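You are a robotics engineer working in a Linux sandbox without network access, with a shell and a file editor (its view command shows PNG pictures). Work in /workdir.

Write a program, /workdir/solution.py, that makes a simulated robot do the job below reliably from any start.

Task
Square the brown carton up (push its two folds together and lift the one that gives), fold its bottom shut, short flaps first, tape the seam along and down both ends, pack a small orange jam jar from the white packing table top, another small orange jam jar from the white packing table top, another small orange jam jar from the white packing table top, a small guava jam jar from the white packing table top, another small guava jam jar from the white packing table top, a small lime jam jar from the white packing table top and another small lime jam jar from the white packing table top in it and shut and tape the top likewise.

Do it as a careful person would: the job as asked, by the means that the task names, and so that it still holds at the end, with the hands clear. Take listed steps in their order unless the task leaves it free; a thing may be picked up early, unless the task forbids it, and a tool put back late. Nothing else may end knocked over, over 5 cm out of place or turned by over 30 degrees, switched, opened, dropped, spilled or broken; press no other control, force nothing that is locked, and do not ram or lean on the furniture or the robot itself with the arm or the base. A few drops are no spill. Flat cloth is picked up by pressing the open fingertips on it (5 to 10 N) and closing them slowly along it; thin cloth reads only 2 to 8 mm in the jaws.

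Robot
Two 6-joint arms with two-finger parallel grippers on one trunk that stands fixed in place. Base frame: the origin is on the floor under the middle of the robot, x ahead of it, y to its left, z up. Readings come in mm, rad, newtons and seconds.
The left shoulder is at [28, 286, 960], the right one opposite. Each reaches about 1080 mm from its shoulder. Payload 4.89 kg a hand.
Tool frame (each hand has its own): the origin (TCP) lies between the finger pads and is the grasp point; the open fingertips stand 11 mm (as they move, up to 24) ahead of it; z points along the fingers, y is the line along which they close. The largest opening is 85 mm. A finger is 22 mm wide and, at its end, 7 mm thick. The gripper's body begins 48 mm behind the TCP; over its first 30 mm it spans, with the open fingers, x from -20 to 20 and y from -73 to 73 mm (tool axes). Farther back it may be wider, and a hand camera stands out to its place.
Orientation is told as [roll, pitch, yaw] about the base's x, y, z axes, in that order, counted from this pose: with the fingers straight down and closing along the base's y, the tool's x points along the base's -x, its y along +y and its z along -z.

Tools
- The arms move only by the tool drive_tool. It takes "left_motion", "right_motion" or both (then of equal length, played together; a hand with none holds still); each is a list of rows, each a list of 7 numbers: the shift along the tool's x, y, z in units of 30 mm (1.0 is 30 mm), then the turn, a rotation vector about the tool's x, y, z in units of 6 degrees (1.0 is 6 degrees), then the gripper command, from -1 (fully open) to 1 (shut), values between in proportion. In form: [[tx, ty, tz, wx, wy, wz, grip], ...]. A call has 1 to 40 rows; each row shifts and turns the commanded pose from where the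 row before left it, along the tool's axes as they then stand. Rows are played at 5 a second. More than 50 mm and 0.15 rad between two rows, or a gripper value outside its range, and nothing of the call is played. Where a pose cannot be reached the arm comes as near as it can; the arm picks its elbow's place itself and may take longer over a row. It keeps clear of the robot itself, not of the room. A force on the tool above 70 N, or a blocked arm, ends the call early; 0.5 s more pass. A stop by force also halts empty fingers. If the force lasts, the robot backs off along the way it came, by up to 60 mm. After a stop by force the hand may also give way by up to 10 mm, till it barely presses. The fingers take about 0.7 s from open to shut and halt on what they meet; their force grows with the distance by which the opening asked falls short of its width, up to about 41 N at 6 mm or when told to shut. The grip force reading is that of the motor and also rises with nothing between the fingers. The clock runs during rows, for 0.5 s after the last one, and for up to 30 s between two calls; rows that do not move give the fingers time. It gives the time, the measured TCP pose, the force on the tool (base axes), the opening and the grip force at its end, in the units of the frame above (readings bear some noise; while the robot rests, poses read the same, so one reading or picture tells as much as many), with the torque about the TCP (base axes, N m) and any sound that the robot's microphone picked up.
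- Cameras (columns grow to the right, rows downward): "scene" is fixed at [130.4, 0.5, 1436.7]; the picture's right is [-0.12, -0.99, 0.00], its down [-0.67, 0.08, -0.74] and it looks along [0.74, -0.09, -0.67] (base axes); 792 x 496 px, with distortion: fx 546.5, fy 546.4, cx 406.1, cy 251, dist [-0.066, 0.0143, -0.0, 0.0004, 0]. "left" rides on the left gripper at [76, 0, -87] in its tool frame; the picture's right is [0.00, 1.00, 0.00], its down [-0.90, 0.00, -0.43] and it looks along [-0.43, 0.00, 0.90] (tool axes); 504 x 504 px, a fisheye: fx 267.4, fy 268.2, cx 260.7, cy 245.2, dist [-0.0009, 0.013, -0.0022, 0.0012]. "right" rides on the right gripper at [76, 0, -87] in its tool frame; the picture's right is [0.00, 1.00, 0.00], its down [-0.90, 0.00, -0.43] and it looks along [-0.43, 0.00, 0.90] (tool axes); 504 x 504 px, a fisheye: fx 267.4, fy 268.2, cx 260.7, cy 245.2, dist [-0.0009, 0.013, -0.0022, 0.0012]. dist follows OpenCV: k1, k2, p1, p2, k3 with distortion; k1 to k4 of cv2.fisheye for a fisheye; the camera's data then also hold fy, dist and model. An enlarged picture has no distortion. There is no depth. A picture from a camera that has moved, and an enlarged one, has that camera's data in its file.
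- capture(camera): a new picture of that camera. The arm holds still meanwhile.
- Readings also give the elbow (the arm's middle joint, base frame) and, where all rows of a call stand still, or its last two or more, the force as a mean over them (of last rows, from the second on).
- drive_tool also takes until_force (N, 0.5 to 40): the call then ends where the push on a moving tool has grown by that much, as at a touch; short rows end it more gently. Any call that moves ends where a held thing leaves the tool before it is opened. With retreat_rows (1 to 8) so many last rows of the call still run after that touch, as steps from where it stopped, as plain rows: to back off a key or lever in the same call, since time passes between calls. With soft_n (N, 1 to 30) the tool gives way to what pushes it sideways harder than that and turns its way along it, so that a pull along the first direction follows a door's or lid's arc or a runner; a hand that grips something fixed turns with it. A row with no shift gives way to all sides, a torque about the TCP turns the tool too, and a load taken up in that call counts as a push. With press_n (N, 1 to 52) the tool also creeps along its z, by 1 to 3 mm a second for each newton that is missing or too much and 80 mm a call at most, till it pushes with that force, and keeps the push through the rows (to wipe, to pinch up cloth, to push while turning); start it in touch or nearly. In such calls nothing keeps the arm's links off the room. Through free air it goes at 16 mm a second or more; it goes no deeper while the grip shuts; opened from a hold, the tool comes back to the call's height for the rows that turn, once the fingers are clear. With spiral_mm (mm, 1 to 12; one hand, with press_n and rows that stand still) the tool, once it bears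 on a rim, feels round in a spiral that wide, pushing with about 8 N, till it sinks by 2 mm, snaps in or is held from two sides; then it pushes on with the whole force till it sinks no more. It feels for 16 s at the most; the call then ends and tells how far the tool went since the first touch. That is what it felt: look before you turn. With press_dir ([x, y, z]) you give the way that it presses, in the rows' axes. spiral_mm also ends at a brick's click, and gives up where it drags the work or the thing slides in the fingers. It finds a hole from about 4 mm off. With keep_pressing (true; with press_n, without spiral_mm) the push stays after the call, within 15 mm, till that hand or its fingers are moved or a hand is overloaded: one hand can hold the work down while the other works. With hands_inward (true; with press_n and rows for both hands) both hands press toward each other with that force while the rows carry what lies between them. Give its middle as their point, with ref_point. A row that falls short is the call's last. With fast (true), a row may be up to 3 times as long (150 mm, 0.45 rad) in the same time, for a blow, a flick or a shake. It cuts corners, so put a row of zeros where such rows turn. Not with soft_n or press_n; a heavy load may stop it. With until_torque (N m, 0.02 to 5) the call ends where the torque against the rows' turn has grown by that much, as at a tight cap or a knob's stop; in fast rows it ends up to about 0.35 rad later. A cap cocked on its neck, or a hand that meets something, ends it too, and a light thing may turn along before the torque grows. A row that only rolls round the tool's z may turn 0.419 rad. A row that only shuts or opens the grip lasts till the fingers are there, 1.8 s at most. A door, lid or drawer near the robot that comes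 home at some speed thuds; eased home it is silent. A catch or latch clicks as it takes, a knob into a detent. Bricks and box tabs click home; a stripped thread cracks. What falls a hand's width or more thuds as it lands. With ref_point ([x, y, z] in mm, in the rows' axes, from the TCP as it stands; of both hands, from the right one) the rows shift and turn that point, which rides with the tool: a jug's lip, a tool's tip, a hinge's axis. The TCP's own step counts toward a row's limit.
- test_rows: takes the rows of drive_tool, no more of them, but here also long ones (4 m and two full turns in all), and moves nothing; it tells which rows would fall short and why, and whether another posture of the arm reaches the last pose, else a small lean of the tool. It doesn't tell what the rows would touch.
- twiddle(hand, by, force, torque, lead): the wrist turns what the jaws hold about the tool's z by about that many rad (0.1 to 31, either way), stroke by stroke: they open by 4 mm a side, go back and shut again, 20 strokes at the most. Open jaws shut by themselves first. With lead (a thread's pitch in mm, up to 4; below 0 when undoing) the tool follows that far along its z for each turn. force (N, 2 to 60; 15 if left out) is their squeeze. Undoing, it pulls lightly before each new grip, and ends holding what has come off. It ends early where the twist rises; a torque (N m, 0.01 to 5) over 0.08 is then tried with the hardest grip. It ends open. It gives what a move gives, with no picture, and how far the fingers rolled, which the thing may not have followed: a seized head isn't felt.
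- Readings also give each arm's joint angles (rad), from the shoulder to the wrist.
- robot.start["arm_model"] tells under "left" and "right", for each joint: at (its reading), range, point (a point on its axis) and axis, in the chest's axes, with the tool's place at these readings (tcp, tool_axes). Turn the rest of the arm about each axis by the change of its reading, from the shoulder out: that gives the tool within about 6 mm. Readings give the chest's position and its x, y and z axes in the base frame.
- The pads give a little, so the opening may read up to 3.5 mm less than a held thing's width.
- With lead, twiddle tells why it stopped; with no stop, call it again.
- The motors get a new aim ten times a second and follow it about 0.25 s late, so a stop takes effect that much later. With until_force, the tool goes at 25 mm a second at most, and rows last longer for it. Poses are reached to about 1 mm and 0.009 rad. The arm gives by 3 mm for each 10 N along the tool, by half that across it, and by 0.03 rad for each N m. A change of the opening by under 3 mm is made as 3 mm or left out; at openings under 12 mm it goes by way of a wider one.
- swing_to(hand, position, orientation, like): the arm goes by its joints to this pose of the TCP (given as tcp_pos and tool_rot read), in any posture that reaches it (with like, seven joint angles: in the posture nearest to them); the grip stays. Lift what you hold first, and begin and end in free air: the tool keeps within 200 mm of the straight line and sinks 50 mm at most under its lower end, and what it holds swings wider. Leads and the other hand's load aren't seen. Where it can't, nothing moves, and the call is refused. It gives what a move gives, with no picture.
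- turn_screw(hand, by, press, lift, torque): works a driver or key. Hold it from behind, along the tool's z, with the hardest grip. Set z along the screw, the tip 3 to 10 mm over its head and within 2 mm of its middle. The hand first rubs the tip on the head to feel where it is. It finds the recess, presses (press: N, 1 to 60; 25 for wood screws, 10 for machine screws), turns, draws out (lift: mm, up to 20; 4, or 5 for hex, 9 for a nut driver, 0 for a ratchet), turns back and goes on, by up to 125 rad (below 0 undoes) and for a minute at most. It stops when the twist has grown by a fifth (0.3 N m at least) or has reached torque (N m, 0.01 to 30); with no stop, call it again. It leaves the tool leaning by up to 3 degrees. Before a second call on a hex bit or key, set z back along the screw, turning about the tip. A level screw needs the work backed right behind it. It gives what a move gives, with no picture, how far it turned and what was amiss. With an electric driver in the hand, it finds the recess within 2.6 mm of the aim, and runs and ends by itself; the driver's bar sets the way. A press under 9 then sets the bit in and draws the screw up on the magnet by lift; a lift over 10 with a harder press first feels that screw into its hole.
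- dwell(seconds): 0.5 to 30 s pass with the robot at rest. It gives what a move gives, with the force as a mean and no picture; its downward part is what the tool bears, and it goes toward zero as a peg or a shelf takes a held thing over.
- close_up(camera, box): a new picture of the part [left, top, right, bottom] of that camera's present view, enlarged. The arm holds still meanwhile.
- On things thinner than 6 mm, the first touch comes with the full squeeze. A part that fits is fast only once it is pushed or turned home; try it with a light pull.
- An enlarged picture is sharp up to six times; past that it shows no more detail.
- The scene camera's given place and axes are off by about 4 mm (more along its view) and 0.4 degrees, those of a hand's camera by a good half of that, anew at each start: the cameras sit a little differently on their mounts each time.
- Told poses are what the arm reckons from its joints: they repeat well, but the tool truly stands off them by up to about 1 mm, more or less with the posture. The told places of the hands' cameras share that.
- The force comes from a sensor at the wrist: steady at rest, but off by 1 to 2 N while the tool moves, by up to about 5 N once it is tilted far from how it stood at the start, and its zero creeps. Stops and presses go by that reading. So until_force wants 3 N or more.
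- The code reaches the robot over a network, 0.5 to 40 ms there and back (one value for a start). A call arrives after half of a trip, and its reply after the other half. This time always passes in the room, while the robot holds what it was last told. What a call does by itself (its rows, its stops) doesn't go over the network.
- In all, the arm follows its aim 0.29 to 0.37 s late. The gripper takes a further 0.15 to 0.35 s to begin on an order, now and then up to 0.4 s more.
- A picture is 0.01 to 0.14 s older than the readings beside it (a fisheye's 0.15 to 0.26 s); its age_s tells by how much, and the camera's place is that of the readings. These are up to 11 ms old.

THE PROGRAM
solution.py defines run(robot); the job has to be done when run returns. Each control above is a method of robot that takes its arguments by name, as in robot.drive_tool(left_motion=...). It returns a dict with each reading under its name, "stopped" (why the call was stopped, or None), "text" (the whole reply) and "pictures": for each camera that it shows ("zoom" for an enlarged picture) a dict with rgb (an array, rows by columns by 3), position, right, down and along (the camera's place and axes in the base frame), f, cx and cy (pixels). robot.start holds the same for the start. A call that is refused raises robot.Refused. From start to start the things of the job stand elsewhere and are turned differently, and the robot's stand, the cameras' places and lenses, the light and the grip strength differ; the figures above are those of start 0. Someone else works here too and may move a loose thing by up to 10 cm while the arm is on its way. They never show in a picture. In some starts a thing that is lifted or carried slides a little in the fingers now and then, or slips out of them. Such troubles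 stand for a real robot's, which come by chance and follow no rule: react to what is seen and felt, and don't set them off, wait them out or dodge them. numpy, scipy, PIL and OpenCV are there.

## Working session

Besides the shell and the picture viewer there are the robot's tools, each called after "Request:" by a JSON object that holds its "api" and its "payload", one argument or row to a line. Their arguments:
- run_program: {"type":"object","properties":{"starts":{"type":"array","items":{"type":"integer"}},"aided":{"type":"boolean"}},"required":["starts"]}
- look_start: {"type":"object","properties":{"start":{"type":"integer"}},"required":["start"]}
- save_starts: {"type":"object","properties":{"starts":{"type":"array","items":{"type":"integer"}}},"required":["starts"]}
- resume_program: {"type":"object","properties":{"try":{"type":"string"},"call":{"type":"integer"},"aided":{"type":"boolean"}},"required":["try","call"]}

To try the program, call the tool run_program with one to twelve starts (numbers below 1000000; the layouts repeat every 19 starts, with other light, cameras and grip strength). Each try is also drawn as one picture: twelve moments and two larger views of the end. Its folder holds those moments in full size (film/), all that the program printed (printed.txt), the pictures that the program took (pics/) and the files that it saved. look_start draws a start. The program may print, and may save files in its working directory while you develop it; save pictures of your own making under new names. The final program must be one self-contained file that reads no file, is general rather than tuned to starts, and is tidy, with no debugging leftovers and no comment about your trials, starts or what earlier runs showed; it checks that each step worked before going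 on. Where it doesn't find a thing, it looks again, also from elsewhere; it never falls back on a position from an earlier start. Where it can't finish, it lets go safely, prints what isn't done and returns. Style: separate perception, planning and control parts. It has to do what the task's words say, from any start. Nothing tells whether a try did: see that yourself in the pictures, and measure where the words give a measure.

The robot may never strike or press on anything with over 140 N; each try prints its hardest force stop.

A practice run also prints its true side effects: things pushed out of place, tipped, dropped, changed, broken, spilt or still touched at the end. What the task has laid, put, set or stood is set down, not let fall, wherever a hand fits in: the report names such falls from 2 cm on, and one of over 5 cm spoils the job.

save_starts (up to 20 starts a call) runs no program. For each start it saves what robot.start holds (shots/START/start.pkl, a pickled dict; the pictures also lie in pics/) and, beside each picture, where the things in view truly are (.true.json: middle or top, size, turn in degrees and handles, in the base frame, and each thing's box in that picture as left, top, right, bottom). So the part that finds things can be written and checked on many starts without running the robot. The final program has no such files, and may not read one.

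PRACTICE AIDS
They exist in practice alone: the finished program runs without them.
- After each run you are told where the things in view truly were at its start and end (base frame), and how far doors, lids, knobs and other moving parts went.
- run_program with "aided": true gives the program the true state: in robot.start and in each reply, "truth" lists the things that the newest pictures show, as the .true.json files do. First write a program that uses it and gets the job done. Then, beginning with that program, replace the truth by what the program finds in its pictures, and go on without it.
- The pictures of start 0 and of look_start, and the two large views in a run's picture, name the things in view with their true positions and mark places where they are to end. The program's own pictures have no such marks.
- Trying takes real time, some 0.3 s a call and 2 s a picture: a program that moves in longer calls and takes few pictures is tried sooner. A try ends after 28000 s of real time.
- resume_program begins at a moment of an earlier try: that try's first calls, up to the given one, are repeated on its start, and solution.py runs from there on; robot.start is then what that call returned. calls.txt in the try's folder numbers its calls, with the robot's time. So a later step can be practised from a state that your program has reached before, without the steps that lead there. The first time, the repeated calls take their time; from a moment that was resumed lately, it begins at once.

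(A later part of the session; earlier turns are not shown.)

```bash
cd /workdir && sed -n 150,412p src/p4_plans.py
```

```text
        yield plan.add('release', {'right': shift(z=90) @ right(97, 0)}, speed=120)


def long_flap_plan(hand, top, opened, radii, leans, **tool):
    angles = sweep(opened, 90)

    def at(angle, clear=0):
        radius = np.interp(angle, [-20, 0, 30, 90], [55 if opened else radii[0], *radii])
        return flap_tip(hinge(top, hand), angle, radius, np.interp(angle, [0, 90], leans), clear, **tool)

    outside = at(angles[0], 8 if opened else 22)
    plan = Plan({hand: tool.get('gap', 0)}, ('carton', 'hand')).add('start', {hand: outside @ shift(z=-65)})
    plan.add('lower', {hand: outside}, guard=8)
    return plan.add('fold', {hand: [at(a) for a in angles]}, speed=40, rest=1), at(90)


def left_flap_plans(top, opened):
    """The left hand folds the left long flap, from its middle, and stays on it until it is relieved."""
    for leans in ((20, 45), (12, 41), (5, 37)):
        plan, shut = long_flap_plan('left', top, opened, (67, 61, 48), leans)
        plan.add('press', {'left': shift(z=-8) @ shut}, speed=30, rest=1)
        yield plan.add('leave', {'left': [shift(z=10) @ shut, shift(z=20) @ shut @ shift(z=-70)]}, speed=100)


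def two_tips(top, first, second, lean):
    """Tool pose with the fingertips' lower corners at two points, leaning to the right of their line."""
    first, second = vec(*first), vec(*second)
    along = unit(second - first)
    aside = unit(np.cross(along, UP))
    up = np.cross(aside, along)
    z, x = -(cos(lean) * up + sin(lean) * aside), cos(lean) * aside - sin(lean) * up
    gap = np.linalg.norm(second - first) - 7
    return top @ aim_tool((first + second) / 2 - FINGER * x - tip_length(gap) * z, z, x)


HOLDER_LEAN = 54.0                    # keeps the right wrist out of the way of the gun's handle


def right_flap_plans(top, opened):
    """The right hand folds the right long flap and holds both long flaps, with a fingertip on each.

    Once the tape has joined them, it goes aside to the right flap's edge, out of the gun's way."""
    surface = LID - HINGE
    for leans, aside in (((15, 45), 50), ((5, 25), 40), ((-8, 10), 33)):
        def across(first, second, y=14, away=0, x=42, lean=HOLDER_LEAN):
            return {'right': two_tips(top, (x, y - away, surface + first), (x + 50, -14 - away, surface + second), lean)}

        def edge(z, away=0):
            return {'right': two_tips(top, (-28, -56 - away, surface + z), (28, -56 - away, surface + z), aside)}

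        plan, shut = long_flap_plan('right', top, opened, (67, 62, 57), leans, side=-50, gap=50)
        plan.add('hold', together([across(7, 0, -12, x=25, lean=min(45, aside)), across(7, 0), across(-5, -5)]),
                 speed=40, spin=20, rest=2)
        plan.add('aside', across(6, 6), speed=40).add('aside', together([across(10, 10, away=65), edge(12, 8)]), speed=100)
        plan.add('aside', together([edge(4), edge(-5)]), speed=30, rest=1)
        yield plan.add('leave', {'right': [edge(12)['right'], edge(20)['right'] @ shift(z=-70)]}, speed=80)


def seam_point(s):
    """The roller's middle and the carton's normal, s mm along the seam from the near wall's upper edge."""
    edge, rim = vec(-LONG / 2 - CARD, -CARD / 2), vec(-LONG / 2, LID - HINGE)
    marks = np.cumsum([ROLLER_RADIUS * np.radians(25), np.linalg.norm(rim - edge), ROLLER_RADIUS * np.radians(65)])
    angle = np.interp(s, [0, *marks], [0, 25, 25, 90])
    normal = vec(-cos(angle), sin(angle))
    point = edge + (rim - edge) * np.interp(s, marks[:2], [0, 1]) + (max(s - marks[2], 0), min(s, 0))
    return point + ROLLER_RADIUS * normal, normal


SEAM_TOP = 27.1                       # where the flat part of the seam begins


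def roller_give(tilt, normal):
    """How far the roller yields for each newton that pushes it along normal; most of it is a turn of the wrist."""
    soft, normal = vec(cos(tilt + 10), sin(tilt + 10)), vec(*normal)
    return 0.3 * normal + 1.6 * soft * (soft @ normal)


def gun_pose(top, grip, centre, tilt, normal=(0, 0), push=0.0):
    """Tool pose that pushes the roller at centre (x, z) against normal; the gun's nose leads by tilt."""
    x, z = vec(*centre) - push * roller_give(tilt, normal)
    R = ry(-tilt) @ np.c_[[0, 0, -1], [-1, 0, 0], [0, 1, 0]]
    return top @ pose(vec(x, 0, z) - R @ GUN_ROLLER, R) @ grip


ROLLER_PUSHES = {'on': (0, (-1, 0), 5.0), 'top': (-33, (0, 1), 7.0), 'round': (-48, (1, 0), 5.5)}   # tilt, normal, newtons
CUT_TILTS = (-44, -40, -36, -32)


def tape_plan(top, grip):
    """The left hand rolls the tape up the near wall, along the seam and down the far wall, and cuts it."""
    first, flat, last = (push for _, _, push in ROLLER_PUSHES.values())

    def along(s, push=None):
        centre, normal = seam_point(s)
        push = np.interp(s, [10, 28], [first, flat]) if push is None else push
        return gun_pose(top, grip, centre, np.interp(s, [-25, 10, 40, 150, 240], [0, -25, -35, -35, -42]), normal, push)

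    def wall(z, push=last, tilt=-48):
        return gun_pose(top, grip, (LONG / 2 + CARD + ROLLER_RADIUS, z), tilt, (1, 0), push)

    plan = Plan({'left': 22}, ('carton', 'hand'), {'left': carried(grip, GUN_PARTS)})
    plan.add('start', {'left': pose(top[:3, :3] @ (15, 45, 75)) @ along(-33, -6)})
    plan.add('back', {'left': pose(top[:3, :3] @ (-8, 0, 55)) @ along(-33, -6)}, speed=100, rest=2)
    plan.add('near', {'left': along(-33, -6)}, rest=2).add('on', {'left': along(-33)}, speed=20, rest=2)
    plan.add('up', {'left': [along(s) for s in (-26, -20, -14, -8, *np.arange(-4, 29, 2.5))]}, speed=35, spin=15)
    plan.add('top', {'left': along(34)}, speed=20, spin=15, rest=2).add('join', {'left': along(48)}, speed=20, rest=1)
    plan.add('along', {'left': [along(s) for s in np.linspace(60, SEAM_TOP + LONG, 8)]}, speed=40, spin=15, rest=1)
    plan.add('over', {'left': [gun_pose(top, grip, c, -42) for c in ((123, 24), (132, 12))] + [wall(-8, -5, -44)]}, speed=40, rest=2)
    plan.add('round', {'left': wall(-8)}, speed=20, rest=2).add('down', {'left': wall(-52)}, speed=22, rest=1)
    for tilt in CUT_TILTS:
        plan.add(f'cut {tilt}', {'left': wall(-52, tilt=tilt)}, speed=40, spin=15, rest=1)
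    away = pose(top[:3, :3] @ (22, 0, 0)) @ wall(-52, tilt=-38)
    return plan.add('leave', {'left': away}, speed=30).add('leave', {'left': shift(z=90) @ away}, speed=100)


def gun_plan(gun):
    """Straight down onto the gun's handle, and up with it."""
    at = gun @ GUN_GRIP
    plan = Plan({'left': 55}, ('gun',)).add('start', {'left': at @ shift(z=-90)})
    plan.add('reach', {'left': at @ shift(z=-50)}).add('reach', {'left': at}, until_force=8)
    return plan.add('lift', {'left': shift(z=110) @ at}, speed=100)


def drag_plans(gun, goal):
    """The left hand pinches the hub of the roll and drags the gun along the table."""
    for lean, spin in itertools.product((0, 12, -12, 24, -24), range(0, 360, 30)):
        tips = pose(GUN_HUB + 4 * abs(sin(lean)) * UP, rz(spin) @ ry(lean)) @ pose((-7 * np.sign(lean), 0, tip_length(30)), DOWN)
        plan = Plan({'left': 44}, ('gun',)).add('start', {'left': gun @ tips @ shift(z=-80)})
        plan.add('reach', {'left': gun @ tips @ shift(z=-15)}, guard=8).add('reach', {'left': gun @ tips}, speed=15)
        plan.add('drag', {'left': [blend(gun, goal, s) @ tips for s in np.linspace(0.2, 1, 5)]}, speed=50, spin=20)
        yield plan.add('leave', {'left': goal @ tips @ shift(z=-80)})


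class Carry:
    """One lift of the carton whose bottom is shut; start and goal lie on the table under its middle.

    It is tipped from one pitch to another: 0 is bottom up, a quarter turn either way is on end, a half turn is upright."""

    def __init__(self, start, goal, pitches):
        self.start, self.goal, self.pitches = start, goal, pitches

    def middle(self, s, clear=0.0):
        """The frame of the carton's middle, not tipped, and its pitch, at this share of the way."""
        pitch = np.interp(s, [0, 1], self.pitches)
        return blend(self.start, self.goal, s) @ shift(z=clear - (BOX_OUTLINE @ ry(pitch)[2]).min()), pitch

    def swept(self):
        middles = [self.middle(s, 12) for s in np.linspace(0.1, 1, 7)]
        return np.vstack([apply(M @ turn(ry(pitch)), BOX_OUTLINE) for M, pitch in middles])

    def plans(self, hand):
        """One hand's part: the carton is held by its long walls, between the fingertips of both hands."""
        normal = vec(0, 1 if hand == 'left' else -1, 0)
        first, last, way = self.middle(0), self.middle(1), [self.middle(s, 12) for s in np.linspace(0, 1, 10)]
        for (lean, spin), offset in itertools.product(((50, 0), (35, 180), (65, 0), (50, 180), (65, 180), (80, 0)),
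                                                      (0, -15, 15, -30, 30, -45, 45)):
            z, x = -(sin(lean) * normal + cos(lean) * UP), sin(lean) * UP - cos(lean) * normal
            tool = aim_tool(OUTSIDE[1] * normal - FINGER * x - tip_length(50) * z, z, x) @ turn(rz(spin))

            def at(middle, push, clear=0):
                frame, pitch = middle
                return {hand: frame @ pose(clear * UP - push * normal, ry(offset + pitch - np.mean(self.pitches))) @ tool}

            plan = Plan({hand: 50}, ('carton',)).add('start', at(first, -45, 50))
            plan.add('reach', at(first, -14), speed=120).add('squeeze', at(first, 2), speed=20, rest=2)
            plan.add('carry', together([at(middle, 2) for middle in way]), speed=80, spin=25)
            plan.add('set', at(last, 2), speed=20, rest=1).add('leave', at(last, -20), speed=40)
            yield plan.add('leave', at(last, -45, 50))


SPREAD, SPREAD_REST = 100.0, 52.0     # how far the top flaps are bent outward, and about where they then stay
SPREAD_PAIRS = (('near', 'far'), ('left', 'right'))


def spread_plans(top, pair):
    """Both hands bend two facing flaps outward, so that the hand has room inside the carton."""
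    for flaps, leans, spins in itertools.product((pair, pair[::-1]), ((20, 20), (5, 25), (25, 5)),
                                                 itertools.product((0, 180), repeat=2)):
        def at(angle, clear=0):
            tips = {}
            for h, flap, lean, spin in zip(HANDS, flaps, leans, spins):
                along, normal = vec(-sin(angle), 0, cos(angle)), vec(cos(angle), 0, sin(angle))
                corner = 42 * along + (CARD / 2 + clear) * normal
                tips[h] = hinge(top, flap) @ pose(corner, ry(-lean)) @ pose((FINGER, 0, tip_length(0)), DOWN @ rz(spin))
            return tips

        plan = Plan(dict.fromkeys(HANDS, 0), ('carton',)).add('start', raised(at(0, 22), 55)).add('lower', at(0, 22), guard=8)
        plan.add('bend', together([at(a) for a in np.linspace(0, SPREAD, 10)]), speed=50, rest=8)
        yield plan.add('leave', together([at(70), at(45), raised(at(35), 55)]), speed=80)


JAR_GRIP = JAR_HEIGHT + 4             # height of the grasp point over a jar's foot
JAR_UPRIGHT = pose((0, 0, JAR_GRIP), DOWN)
JAR_LEANS = (0, 15, -15, 30, -30, 45, -45)
RIGHTING, RELAYING = (45, 55, 35), (90, 70, 110, 130)     # leans on a lying jar: it can then be stood up, or only laid elsewhere


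def pick_plan(foot, grip, backward=False):
    """The right hand takes the jar whose foot has this frame, and lifts it straight up or backward, from under a flap."""
    at = foot @ grip
    plan = Plan({'right': 64}, ('table',), {'right': jar_parts(grip)} if backward else {}, grip=grip, backward=backward)
    plan.add('start', {'right': at @ shift(z=-70)})
    plan.add('reach', {'right': at @ shift(z=-32)}, speed=100).add('reach', {'right': at}, until_force=10)
    way = [shift(z=12) @ at, shift(z=25) @ at @ shift(z=-85)] if backward else [shift(z=75) @ at]
    return plan.add('lift', {'right': way}, speed=100)


def pick_plans(place, leans, first=0, backward=False):
    """Take a standing jar by its lid and shoulder; the hand leans about its closing line, which is turned from first."""
    for lean, angle in itertools.product(leans, sorted(range(-180, 180, 15), key=abs)):
        depth = np.interp(abs(lean), [0, 40], [0, 16])
        yield pick_plan(shift(*place), pose((0, 0, JAR_GRIP - depth), rz(first + angle) @ ry(lean) @ DOWN), backward)


def lying_pick_plans(foot, leans):
    """Take a lying jar by its sides; the hand leans so far from the jar's axis, beyond its lid."""
    for lean, spin in itertools.product(leans, (0, 180)):
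        yield pick_plan(foot, pose((-6, 0, 28), ry(-lean) @ DOWN @ rz(spin)))


def jar_parts(grip):
    return carried(grip, [((0, 0, 21), (0, 0, 31), 24)])


def put_plans(feet, grip, height, touch):
    """Lower the held jar from this height until its foot has one of these frames."""
    for foot in feet:
        at = foot @ grip
        plan = Plan({'right': 49}, touch, {'right': jar_parts(grip)}, at=at, foot=foot).add('start', {'right': shift(z=height) @ at})
        plan.add('lower', {'right': shift(z=min(height, 90)) @ at}, speed=100)
        plan.add('set', {'right': shift(z=-8) @ at}, until_force=4)
        yield plan.add('leave', {'right': [at @ shift(z=-30), shift(z=height - 30) @ at @ shift(z=-30)]}, speed=100)


def pack_plans(top, slot, grip=JAR_UPRIGHT):
    """Lower an upright jar into its place in the open carton."""
    x, y, angle = slot
    floor = -2 * HINGE + CARD / 2 - CARD * (abs(x) < LONG / 2 - 70)
    inward = -np.sign(y if angle == 0 else x) or 1
    first = -90 * inward if angle == 0 else 90 + 90 * inward
    return put_plans([top @ pose((x, y, floor), rz(a)) for a in (first, first + 180)], grip, 165, ('carton', 'table'))


def look_plans(hand, target, source, now, distance):
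    """Poses from which the hand's camera sees target, about from the direction of source; the nearest to now first."""
    toward = np.degrees(np.arctan2(source[1] - target[1], source[0] - target[0])) + (-15 if hand == 'left' else 15)
    found = []
    for rise, aside, roll, farther in itertools.product((60, 72, 50, 85), (0, 25, -25, 50, -50), range(0, 360, 45), (0, 70)):
        back = rz(toward + aside) @ vec(cos(rise), 0, sin(rise))
        tool = aim_tool(target + (distance + farther) * back, -back, UP) @ pose(R=rz(roll)) @ shift(*-CAMERA_AT)
        turned = np.degrees(np.linalg.norm(rotvec(now[:3, :3].T @ tool[:3, :3])))
        found.append((abs(rise - 60) + abs(aside) / 2 + farther / 4 + turned / 5, tool))
    return [Plan({hand: 85}).add('start', {hand: tool}) for _, tool in sorted(found, key=lambda f: f[0])]


def feel_plans(hand, spots):
    """Touch the table lightly with the fingertips, at one of these spots."""
    for spot, spin in itertools.product(spots, range(0, 360, 45)):
        tip = pose(spot + tip_length(30) * UP, rz(spin) @ DOWN)
        plan = Plan({hand: 30}, ('table',)).add('start', {hand: shift(z=90) @ tip})
        plan.add('lower', {hand: shift(z=25) @ tip}, speed=100)
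        plan.add('touch', {hand: shift(z=-25) @ tip}, speed=15, until_force=4)
        yield plan.add('leave', {hand: shift(z=90) @ tip}, speed=100)
```

```bash
cd /workdir && cmp solution.py runs/064_start89/solution.py && echo same && ls runs | tail -4 && cat src/p7_job.py
```

```text
same
064_start98
064_start99
065_start88
066_start88


# ----------------------------------------------------------------------------
# The job: its steps, each with its check
# ----------------------------------------------------------------------------

class Job:
    TRIES = 4
    FIRM, VAGUE = (1.0, 1, 1, 1, 1), (8.0, 12, 12, 12, 12)     # how well the corner and the upper flaps are known

    def __init__(self, hands):
        self.hands, self.room = hands, Room(hands.chest())
        self.scene, self.mover, self.layout = Scene(hands, self.room), Mover(hands, self.room), Layout(self.room)
        self.outcomes = []            # how the carton may be left if the step at hand breaks off
        self.site = None              # where the standing carton has room to be worked on
        self.gun_home = None          # where the gun belongs, for as long as it is away from there
        self.kind = self.grip = None  # the kind of the jar taken last; the grip on it, or on the gun
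        self.strips = 0               # how many have been begun on the seam at hand

    def steps(self):
        return [('find the things', self.survey),
                ('square the carton up', self.square),
                ('stand the carton bottom up', self.stand),
                ('fold the bottom shut and tape it', self.close),
                ('turn the carton over', self.turn_over),
                ('open the top flaps', self.spread),
                *[(f'pack jar {i + 1} ({kind})', functools.partial(self.pack, kind, slot))
                  for i, (kind, slot) in enumerate(zip(JAR_ORDER, JAR_SLOTS))],
                ('fold the top shut and tape it', self.close),
                ('leave the tape gun in its place', self.tidy)]

    def persist(self, step):
        """Do a step; after a mishap, get the hands free, look how things stand and do it again."""
        self.outcomes, self.strips = [], 0
        for attempt in range(self.TRIES + 1):
            try:
                if attempt and step != self.survey:
                    self.let_go()
                    self.observe(*self.outcomes, loose=self.VAGUE)
                return step()
            except Trouble as trouble:
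                if attempt == self.TRIES:
                    raise
                self.report(trouble)

    def report(self, trouble):
        print(f'Trying again, as {trouble}.')

    def let_go(self):
        """Put down what the hands hold, and draw them back."""
        hands = self.hands
        if 'left' in hands.held and not hands.held['left']:
            hands.move({'left': shift(z=-40) @ hands.aim('left')}, until_force=6)
            hands.release('left', 40)
        self.mover.withdraw(self.scene.carton.top[2, 3])
        if 'left' in hands.held:
            self.return_gun()
        if 'right' in hands.held:
            self.set_aside()

    # Looking

    def survey(self):
        """Find the table from high up, then the things on it; its height by touch, and how the cameras sit."""
        scene = self.scene
        views = self.find_table()
        scene.survey(views, 20)
        for left, right, roll in (((260, 180), (620, 190), 120), ((150, 200), (500, 200), -240)):
            views += self.look({'left': vec(*left, 0), 'right': vec(*right, 30)}, roll=roll)
            scene.survey(views, 20)
        scene.reframe(shift(z=self.feel_table(barest_spots(views))), views)
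        views = scene.calibrate(views, scene.survey(views, 0.01))
        doubts = scene.survey(views, 0.01)
        for left, right in (((350, 200), (650, 280)), ((120, 120), (560, 100)), ((200, 300), (450, 300))):
            if doubts:
                views = views[-2:] + self.look({'left': vec(*left, 0), 'right': vec(*right, 30)})
                doubts = scene.survey(views, 0.01)
        if doubts:
            raise Trouble(f'these are not found: {", ".join(doubts)}')

    def look(self, targets, **how):
        """Views of these points, one from each hand that is named."""
        self.mover.look(targets, **how)
        return [self.scene.view(h) for h in targets]

    def find_table(self):
        """Returns the views in which it was found."""
        scene, hands = self.scene, self.hands
        scene.start_afresh()
        views = [scene.view(camera) for camera in ('scene', *HANDS)]
        hands.move({h: shift(z=max(350 - hands.aim(h)[2, 3], 0)) @ hands.aim(h) for h in HANDS})
        for left, right in (((680, 150), (620, -330)), ((550, 400), (700, -100)), ((600, -100), (450, -550))):
            views += self.look({'left': vec(*left, 0), 'right': vec(*right, 0)}, distance=500)
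            if scene.find_table(views):
                return views
            views = [view for view in views if view.fisheye]      # the robot's head may be in the scene camera's way
        raise Trouble('the packing table is not found')

    def feel_table(self, spots):
        """The height of the table's top."""
        plan = self.mover.begin([plan for h in HANDS for plan in feel_plans(h, spots)], 'feel the table')
        if not self.hands.play(plan, 'lower', 'touch'):
            raise Trouble('the table is not felt')
        (hand,) = plan.gaps
        height = self.hands.pose(hand)[2, 3] - tip_length(self.hands.gap(hand))
        self.hands.play(plan, 'leave')
        return height

    def observe(self, *guesses, loose=FIRM, free=HANDS):
        """Look at the carton with the hands that are free, from elsewhere too if it is like none of the guesses."""
        guesses, views = guesses or [self.scene.carton], []
        self.scene.update(carton=guesses[0])
        self.room.solids['carton'] = [solid for guess in guesses for solid in guess.solids()]
        for off, least in (((0, 0, 0), CERTAIN), ((60, 60, 60), CERTAIN), ((-60, -40, 100), SURE)):
            views += self.look(dict.fromkeys(free, guesses[0].middle[:3, 3] + off))
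            if self.scene.see_carton(views, guesses, loose, least):
                self.scene.see_jars(views)
                self.outcomes = [] if free == HANDS else self.outcomes
                return views
        raise Trouble('the carton is not found as it should be')

    def approach(self, plans, what):
        """Bring the hands to the start of a step on the carton; if it has been moved meanwhile, plan anew."""
        doubted = None
        for _ in range(self.TRIES):
            place, plan = self.scene.carton.place, self.mover.begin(plans(self.scene.carton), what)
            if self.scene.carton_stayed([self.scene.view(camera) for camera in (*plan.gaps, 'scene')]):
                return plan
            if doubted is not None and apart(doubted, place) < 6:
                return plan
            doubted = place
            self.observe()
        raise Trouble('the carton does not stay in its place')

    # Squaring and standing the carton

    def square(self):
        hands = self.hands
        if self.scene.carton.corner > 70:
            return
        if self.scene.carton.corner < 12:
            self.slide_clear()
        plan = self.approach(lambda carton: square_plans(carton.place, carton.corner), 'square the carton')
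        flat, slack = self.scene.carton, 0.0
        hands.play(plan, 'lower', 'beside')
        if flat.corner < 12:
            if not hands.play(plan, 'touch'):
                raise Trouble('the folds are not felt')
            slack = (inv(flat.place) @ (plan.notes['on'] - hands.aim('right')))[0, 3]
        squared = flat.but(place=plan.notes['end'], corner=84)
        self.outcomes = [flat, squared, flat.but(corner=15), flat.but(place=blend(flat.place, squared.place, 0.5), corner=35)]
        hands.play(square_plan(flat.place, flat.corner, plan.notes['spins'], slack), 'push', 'open', 'bend', 'leave')
        self.observe(squared, loose=(8, 2, 2, 2, 2))
        if self.scene.carton.corner <= 70:
            raise Trouble('the carton does not stay open')

    def slide_clear(self):
        """Slide the flat carton to where the hands have room at both its folds."""
        goal, margin = self.layout.squaring_place(self.scene.carton.place)
        if goal is None:
            raise Trouble('there is no room to square the carton')
        for _ in range(self.TRIES):
            if self.room.best(square_plans(self.scene.carton.place))[1] > margin - 4:
                return
            self.hands.play(self.approach(lambda carton: slide_plans(carton.place, goal), 'slide the carton'))
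            self.observe(self.scene.carton.but(place=goal))

    def stand(self):
        hands, carton = self.hands, self.scene.carton
        place, _ = self.layout.bottom_place(carton.lying, carton.corner, self.scene.gun)
        if place is None:
            raise Trouble('there is no room to fold the bottom')
        self.site = place
        if carton.pitch is not None and apart(carton.place, place) < 20:
            return
        plan = self.approach(lambda c: self.layout.standing(c.lying, place, c.corner)[:1], 'stand the carton')
        hands.play(plan, 'reach')
        if not hands.take('left', (1, 9)):
            hands.release('left', 50)
            raise Trouble('the flap is not in the hand')
        standing, midway = Carton(place, 0, STANDING_CORNER), blend(carton.place, place, 0.5)
        self.outcomes = [carton, standing, standing.but(place=midway), carton.but(place=midway), carton.but(place=place)]
        hands.play(plan, 'turn', 'set')
        hands.release('left', 40)
        hands.play(plan, 'leave')
        self.observe(standing, loose=(5, 3, 3, 3, 3))
        if apart(self.scene.carton.place, place) > 40:
            raise Trouble('the carton does not stand where it should')

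    def restore(self):
        """If the carton has been moved off its site, bring it back, unless its long flaps are spread over its walls."""
        carton = self.scene.carton
        off, pitch = apart(carton.place, self.site), 180 * (carton.lower == SHUT)
        back = Carry(carton.place, self.site, (pitch, pitch))
        if np.abs(carton.upper).max() < 20:
            if off > 40:
                (self.turn_over if pitch else self.stand)()
        elif off > 22 and min(carton.upper[2:]) > -20 and self.layout.carrying(back)[1] > self.mover.LEAST:
            self.carry(back, carton.but(place=self.site))

    def carry(self, carry, after):
        """Lift the carton with both hands, and see that it then stands about as after does."""
        carton, midway = self.scene.carton, blend(carry.start, carry.goal, 0.5)
        plan = self.approach(lambda c: self.layout.carrying(Carry(c.place, carry.goal, carry.pitches))[:1], 'carry the carton')
        self.outcomes = [carton, after, after.but(place=midway), carton.but(place=midway)]
        self.hands.play(plan)
        self.observe(after)

    # Folding and taping

    def close(self):
        """Fold the upper flaps and tape them; a strip that does not look or sound whole gets another over it."""
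        self.tidy()
        self.restore()
        holder = self.fold()
        top, pressing = self.scene.carton.top, self.hands.aim('right')
        self.take_gun(busy=True)
        if not np.allclose(self.hands.aim('right'), pressing):
            self.hands.move({'right': pressing}, speed=20)
        heard = self.lay_tape(top, holder)
        self.hands.play(holder, 'leave')
        self.return_gun()
        seen = self.look_at_tape()
        if not (seen and heard or seen and self.strips > 1 or heard and self.strips > 2):
            raise Trouble('the tape does not run from end to end')

    def look_at_tape(self):
        """Tells whether it shows along the seam and on both ends."""
        views = self.observe()
        self.expect(SPRUNG)
        top = self.scene.carton.top
        ends = {h: apply(top, vec(side * OUTSIDE[0], 0, -20)) for h, side in zip(HANDS, (1, -1))}
        return shows_tape(views + self.look(ends, sources={h: 2 * end - top[:3, 3] for h, end in ends.items()}), top)

    def expect(self, upper):
        """Note how the upper flaps would come to rest if the hands left them now, unless tape holds them."""
        self.outcomes = [self.scene.carton.but(upper=angles) for angles in [SHUT] * bool(self.strips) + [upper]]

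    def fold(self):
        """Fold the upper flaps, the short ones first; the right hand stays on the long ones. Returns its plan."""
        hands, mover, scene = self.hands, self.mover, self.scene
        opened = max(0.0, -min(scene.carton.upper)) if scene.carton.lower == SHUT else 0.0
        short, (right, left) = None, scene.carton.upper[2:]
        if left < 30:
            short = self.approach(lambda carton: short_flap_plans(carton.top, opened), 'fold the short flaps')
            self.expect((60, 60, right, left))
            hands.play(short, 'lower', 'fold', 'bridge', 'leave')
            self.observe(scene.carton.but(upper=(97, 97, right, left)), loose=(3, 1, 1, 4, 4), free=['left'])
        press = mover.begin(left_flap_plans(scene.carton.top, opened), 'fold the left flap', bool(short))
        self.outcomes += [scene.carton.but(upper=(*SPRUNG[:2], right, angle)) for angle in (25, 45)]
        hands.play(press, 'lower', 'fold')
        self.feel_flap('left', -10)
        hands.play(press, 'press')
        self.feel_flap('left', 4)
        self.expect((*SPRUNG[:2], right, SPRUNG[3]))
        if short:
            hands.play(short, 'release')
        self.observe(scene.carton.but(upper=(90, 90, right, 88)), loose=(1, 1, 1, 4, 2), free=['right'])
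        holder = mover.begin(right_flap_plans(scene.carton.top, opened), 'fold the right flap', True)
        self.expect(SPRUNG)
        hands.play(holder, 'lower', 'fold', 'hold')
        hands.play(press, 'leave')
        self.feel_flap('right', 3)
        self.observe(scene.carton.but(upper=SHUT, corner=89), loose=(2, 1, 1, 1, 1), free=['left'])
        return holder

    def feel_flap(self, hand, least):
        """A shut flap pushes the hand up with some newtons: with more it is jammed, with less it has been missed."""
        if not least < self.hands.force(hand)[2] < 28:
            raise Trouble('a long flap does not feel shut')

    def find_gun(self):
        """Look for the gun: round where it was last known, then round where it lay at first."""
        scene = self.scene
        last = shift(*self.hands.lost.pop('left')[:2]) if 'left' in self.hands.lost else scene.gun
        for guess in filter(lambda g: g is not None, (last, self.gun_home, shift(150, 200), shift(330, 200))):
            if scene.see_gun(self.look({'left': guess[:3, 3]}), guess, (160, 160, 180)):
                return
        raise Trouble('the gun is not found')

    def take_gun(self, busy=False):
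        scene = self.scene
        for _ in range(self.TRIES):
            expected = scene.gun
            self.mover.begin([gun_plan(expected)], 'take the gun', busy)
            try:
                if not scene.see_gun([scene.view('left')], expected):
                    self.find_gun()
                elif apart(scene.gun, expected) < 15 and self.lift_gun():
                    return
            except Dropped:
                self.hands.move({'left': shift(z=60) @ self.hands.aim('left')})
                self.find_gun()
        raise Trouble('the gun is not in the hand')

    def lift_gun(self):
        """Tells whether it is in the hand."""
        hands, scene, plan = self.hands, self.scene, gun_plan(self.scene.gun)
        hands.move(plan.start)
        if not hands.play(plan, 'reach') and hands.take('left', (19, 26), carried(GUN_GRIP, GUN_PARTS)):
            self.gun_home, self.grip = scene.gun if self.gun_home is None else self.gun_home, GUN_GRIP
            scene.update(gun=None)
            hands.play(plan, 'lift')
            return True
        hands.release('left', 55)
        hands.move(plan.start)
        return False

    def drag_gun(self, goal):
        hands = self.hands
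        plan = self.mover.begin(drag_plans(self.scene.gun, goal), 'drag the gun')
        hands.play(plan, 'reach')
        hands.grip({'left': 0}, 2)
        try:
            hands.play(plan, 'drag')
        finally:
            hands.release('left', 44)
        hands.play(plan, 'leave')
        self.scene.update(gun=goal)
        self.find_gun()

    def measure_gun(self):
        """Find how the gun sits in the hand now."""
        grip, sure = find_gun_in_hand(self.scene.view('left'), self.hands.pose('left'), self.grip)
        if sure >= SURE:
            self.grip, self.hands.held['left'] = grip, carried(grip, GUN_PARTS)
        return sure >= SURE

    def return_gun(self):
        hands, home = self.hands, self.gun_home
        self.mover.travel({'left': shift(z=60) @ home @ self.grip})
        self.measure_gun()
        hands.move({'left': [shift(z=60) @ home @ self.grip, shift(z=14) @ home @ self.grip]}, speed=80)
        hands.move({'left': shift(z=-8) @ home @ self.grip}, speed=15, until_force=3)
        hands.release('left', 55)
        self.scene.update(gun=home)
        hands.move({'left': hands.aim('left') @ shift(z=-90)})
        if self.scene.see_gun([self.scene.view('left')], home) and apart(self.scene.gun, home) < 30:
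            self.gun_home = None

    def tidy(self):
        """Bring the gun to its place, unless it has been seen there."""
        if self.gun_home is not None:
            self.find_gun()
        if self.gun_home is not None and apart(self.scene.gun, self.gun_home) > 30:
            if self.room.margin(gun_plan(self.scene.gun)) < 0:
                self.drag_gun(self.layout.gun_spot(self.scene.gun))
            self.take_gun()
            self.return_gun()
            if self.gun_home is not None:
                raise Trouble('the gun does not lie in its place')

    def lay_tape(self, top, holder):
        """One strip from the near wall to the far one; tells whether it was heard to stick on both and to be cut."""
        hands = self.hands
        hands.play(self.mover.begin([tape_plan(top, self.grip).until('near')], 'tape', True), 'back')
        if not self.measure_gun():
            raise Trouble('the gun does not sit well in the hand')
        hands.play(tape_plan(top, self.grip), 'near')
        free, hands.heard, self.strips = hands.force('left'), '', self.strips + 1
        self.expect(SPRUNG)
        inward = self.press_roller(top, 'on', free)
        hands.play(tape_plan(inward @ top, self.grip), 'up')
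        began = hands.heard.count('rip') > 1
        top = self.press_roller(inward @ top, 'top', free) @ top
        hands.play(tape_plan(inward @ top, self.grip), 'join')
        hands.play(holder, 'aside')
        hands.play(tape_plan(top, self.grip), 'along', 'over')
        hands.heard = ''
        plan = tape_plan(self.press_roller(top, 'round', hands.force('left')) @ top, self.grip)
        hands.play(plan, 'down')
        for tilt in CUT_TILTS:
            if 'snap' not in hands.heard:
                hands.play(plan, f'cut {tilt}')
        hands.play(plan, 'leave')
        return began and 'rip' in hands.heard and 'snap' in hands.heard

    def press_roller(self, top, stroke, free):
        """Set the roller's push on one face right by feel; returns the shift of top with which the plans give that push.

        Once the tape is heard to stick, the push is not made so hard that the gun pries the jaws open."""
        hands, (tilt, normal, wanted) = self.hands, ROLLER_PUSHES[stroke]
        outward, gap, depth, most = top[:3, :3] @ (normal[0], 0, normal[1]), hands.gap('left'), 0.0, wanted + 1.5
        for attempt in range(self.TRIES + 1):
            hands.play(tape_plan(pose(-depth * outward) @ top, self.grip), stroke)
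            lack, stuck = wanted - (hands.force('left') - free) @ outward, 'rip' in hands.heard
            if not stuck and lack < 0.6:
                lack += most - wanted
            if attempt == self.TRIES or lack > -1.5 and (lack < 0.6 + 0.5 * stuck or stuck and hands.gap('left') > gap + 1):
                break
            depth += np.clip(lack * (roller_give(tilt, normal) @ normal), -4, 4)
        return pose(-depth * outward)

    # Turning the carton over and opening its top

    def turn_over(self):
        goal, _ = self.layout.top_place(self.scene.gun, [place for _, place in self.scene.jars])
        if goal is None:
            raise Trouble('there is no room to pack the carton')
        self.site = goal
        for _ in range(2 * self.TRIES):
            carton = self.scene.carton
            if carton.lower == SHUT and apart(carton.place, goal) < 15:
                return
            carry = self.layout.turning(carton.place, 180 if carton.lower == SHUT else carton.pitch, goal)
            if carry is None:
                break
            pitch = carry.pitches[1]
            self.carry(carry, Carton(carry.goal, lower=SHUT) if abs(pitch) == 180 else Carton(carry.goal, pitch, upper=SHUT))
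        raise Trouble('there is no room to turn the carton over')

    def spread(self):
        self.restore()
        for pair in SPREAD_PAIRS:
            def narrow():
                return max(angle for flap, angle in zip(FLAPS, self.scene.carton.upper) if flap in pair) > -35

            if narrow():
                upper = [-SPREAD_REST if flap in pair else angle for flap, angle in zip(FLAPS, self.scene.carton.upper)]
                plan = self.approach(lambda carton: spread_plans(carton.top, pair), 'open the top flaps')
                self.outcomes = [self.scene.carton.but(upper=tuple(upper)), self.scene.carton]
                self.hands.play(plan)
                self.observe(*self.outcomes, loose=(1, 8, 8, 8, 8))
            if narrow():
                raise Trouble('the top flaps do not stay open')

    # Packing

    def pack(self, kind, slot):
        hands, scene = self.hands, self.scene
        if 'right' in hands.lost and not self.retrieve():
            return
        self.take_jar(kind)
        if self.grip[2, 2] > -0.99:
            self.take_jar(kind, self.set_aside())
        self.grip = JAR_UPRIGHT
        self.mover.begin(pack_plans(scene.carton.top, slot), 'pack a jar')
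        self.observe(loose=(1, 4, 4, 4, 4), free=['left'])
        self.measure_jar()
        plan = self.mover.begin(pack_plans(scene.carton.top, slot, self.grip), 'pack a jar')
        self.set_down(plan)
        foot = plan.notes['foot'][:3, 3]
        if not shows_jar(scene.view('right'), foot):
            hands.lost['right'] = foot
            raise Trouble('the jar is not seen in its place')

    def take_jar(self, kind, near=None):
        """Take a standing jar of this kind, the one nearest to near if that is given."""
        hands, mover, scene = self.hands, self.mover, self.scene
        sought = itertools.cycle(((620, 190), (450, 280), (680, 330), (300, 200), (560, 80)))
        missed = []

        def misses(place):
            return sum(np.linalg.norm(place - other) < 12 for other in missed)

        for _ in range(3 * self.TRIES):
            source = self.room.arms['right'].place if near is None else near
            places = sorted((p for k, p in scene.jars if k == kind), key=lambda p: np.linalg.norm(p - source))
            places = [p for p in places if misses(p) < 2]
            if not places:
                self.look_for_jars(vec(*next(sought), 30))
                continue
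            place, plan, margin = self.layout.easiest_pick(places if near is None else places[:1], [p for _, p in scene.jars],
                                                           heading(hands.aim('right') @ turn(DOWN)))
            if margin < mover.LEAST:
                raise Trouble('there is no room to take a jar')
            mover.begin([plan.until('start')], 'take a jar')
            seen = [jar for jar in scene.see_jars([scene.view('right')]) if np.linalg.norm(jar[1] - place) < 12]
            seen += [(kind, place)] * misses(place)           # a jar that leans shows from farther off only
            scene.forget(place)
            if seen and seen[0][0] == kind:
                plan = pick_plan(shift(*seen[0][1]), **plan.notes)
                if self.room.margin(plan) < min(margin - 3, -2):
                    scene.update(jars=scene.jars + seen[:1])
                    continue
                if self.pick(kind, plan):
                    return
            missed.append(place)
            self.look_for_jars(place)
        self.kind, hands.lost['right'] = kind, missed[-1] if missed else vec(*next(sought), 0)
        raise Trouble(f'no standing {kind} jar could be taken')

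    def look_for_jars(self, target):
        self.scene.see_jars(self.look({'right': target}))

    def pick(self, kind, plan):
        """Tells whether the jar is in the hand."""
        hands = self.hands
        hands.move(plan.start)
        if not hands.play(plan, 'reach') and hands.take('right', (36, 45), jar_parts(plan.notes['grip'])):
            self.kind, self.grip = kind, plan.notes['grip']
            hands.play(plan, 'lift')
            return True
        hands.release('right', 64)
        hands.move(plan.start)
        return False

    def measure_jar(self):
        """Find where the upright jar hangs in the hand now."""
        grip, sure = find_jar_in_hand(self.scene.view('right'), self.hands.pose('right'), JAR_UPRIGHT)
        if sure >= SURE and grip[2, 2] > -cos(10):
            self.grip = grip
            raise Trouble('the jar has turned in the hand')
        if sure >= SURE:
            self.grip = shift(*(20 * UP - apply(JAR_UPRIGHT @ inv(grip), 20 * UP))) @ JAR_UPRIGHT

    def set_down(self, plan):
        """Lower the held jar and let go of it, unless it meets something on the way."""
        hands = self.hands
        hands.play(plan, 'lower', 'set')
        if hands.pose('right')[2, 3] > plan.notes['at'][2, 3] + 12:
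            hands.move(plan.start)
            raise Trouble('the jar has met something')
        hands.release('right', 49)
        hands.play(plan, 'leave')

    def set_aside(self):
        """Put the held jar on a free spot of the table, standing if that can be done; returns the spot."""
        plan = self.mover.begin(self.layout.jar_spot(self.grip, self.hands.aim('right')[:3, 3]), 'set a jar aside')
        self.set_down(plan)
        foot = plan.notes['foot']
        if foot[2, 2] > 0.5:
            self.scene.update(jars=self.scene.jars + [(self.kind, foot[:3, 3])])
        else:
            self.hands.lost['right'] = foot[:3, 3]
        return foot[:3, 3]

    def retrieve(self):
        """Find the jar that has left the hand and have it stand on the table; tells False if it is in the carton."""
        hands, mover, scene = self.hands, self.mover, self.scene
        for _ in range(self.TRIES):
            foot = self.find_lost_jar(hands.lost['right'] * (1, 1, 0))
            if foot is None or foot[2, 2] > 0.5:
                del hands.lost['right']
                scene.update(jars=scene.jars + ([] if foot is None else [(self.kind, foot[:3, 3])]))
                return foot is not None
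            hands.lost['right'] = foot[:3, 3]
            righting = self.room.best(lying_pick_plans(foot, RIGHTING))[1] > 0
            grip = mover.begin(lying_pick_plans(foot, RIGHTING + RELAYING * (not righting)), 'take a lying jar').notes['grip']
            seen = scene.see_loose_jar(scene.view('right'), foot[:3, 3], 70)
            foot = foot if seen is None else seen
            if np.linalg.norm((foot @ grip - hands.aim('right') @ shift(z=70)) * (50, 50, 50, 1)) < 25:
                if self.pick(self.kind, pick_plan(foot, grip)):
                    del hands.lost['right']
                    self.set_aside()
                if 'right' not in hands.lost:
                    return True
        raise Trouble('the jar that slipped could not be stood up')

    def find_lost_jar(self, near):
        """The frame of its foot; None if it left the hand over the carton and is nowhere on the table."""
        scene = self.scene
        over = (np.abs(apply(inv(scene.carton.place), near)[:2]) < OUTSIDE).all()
        scene.forget(near)
        for target, reach in ((near, 130), (vec(600, 200, 0), 230), (vec(350, 200, 0), 230)):
            foot = scene.see_loose_jar(*self.look({'right': target}), target, reach)
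            if foot is not None:
                return foot
        if not over:
            raise Trouble('the jar that slipped is not found')
        return None


def run(robot):
    job = Job(Hands(robot))
    steps = job.steps()
    for i, (_, step) in enumerate(steps):
        try:
            job.persist(step)
        except Exception as trouble:
                job.let_go()
            print(f'Given up, as {trouble}. Not done: {"; ".join(name for name, _ in steps[i:])}.')
            return
    print('The carton is packed and taped.')
```

```bash
cd /workdir && ./go 99 && cat solution.py && cat dev/final.py | head -30
```

```text
import sys; sys.path.insert(0,'/workdir/dev')
from final import *
def run(robot): DevJob(robot,faults='').go(99)
import glob
for _f in sorted(glob.glob('/workdir/src/p*.py'))+['/workdir/dev/devkit.py']: exec(compile(open(_f).read(),_f,'exec'))
```

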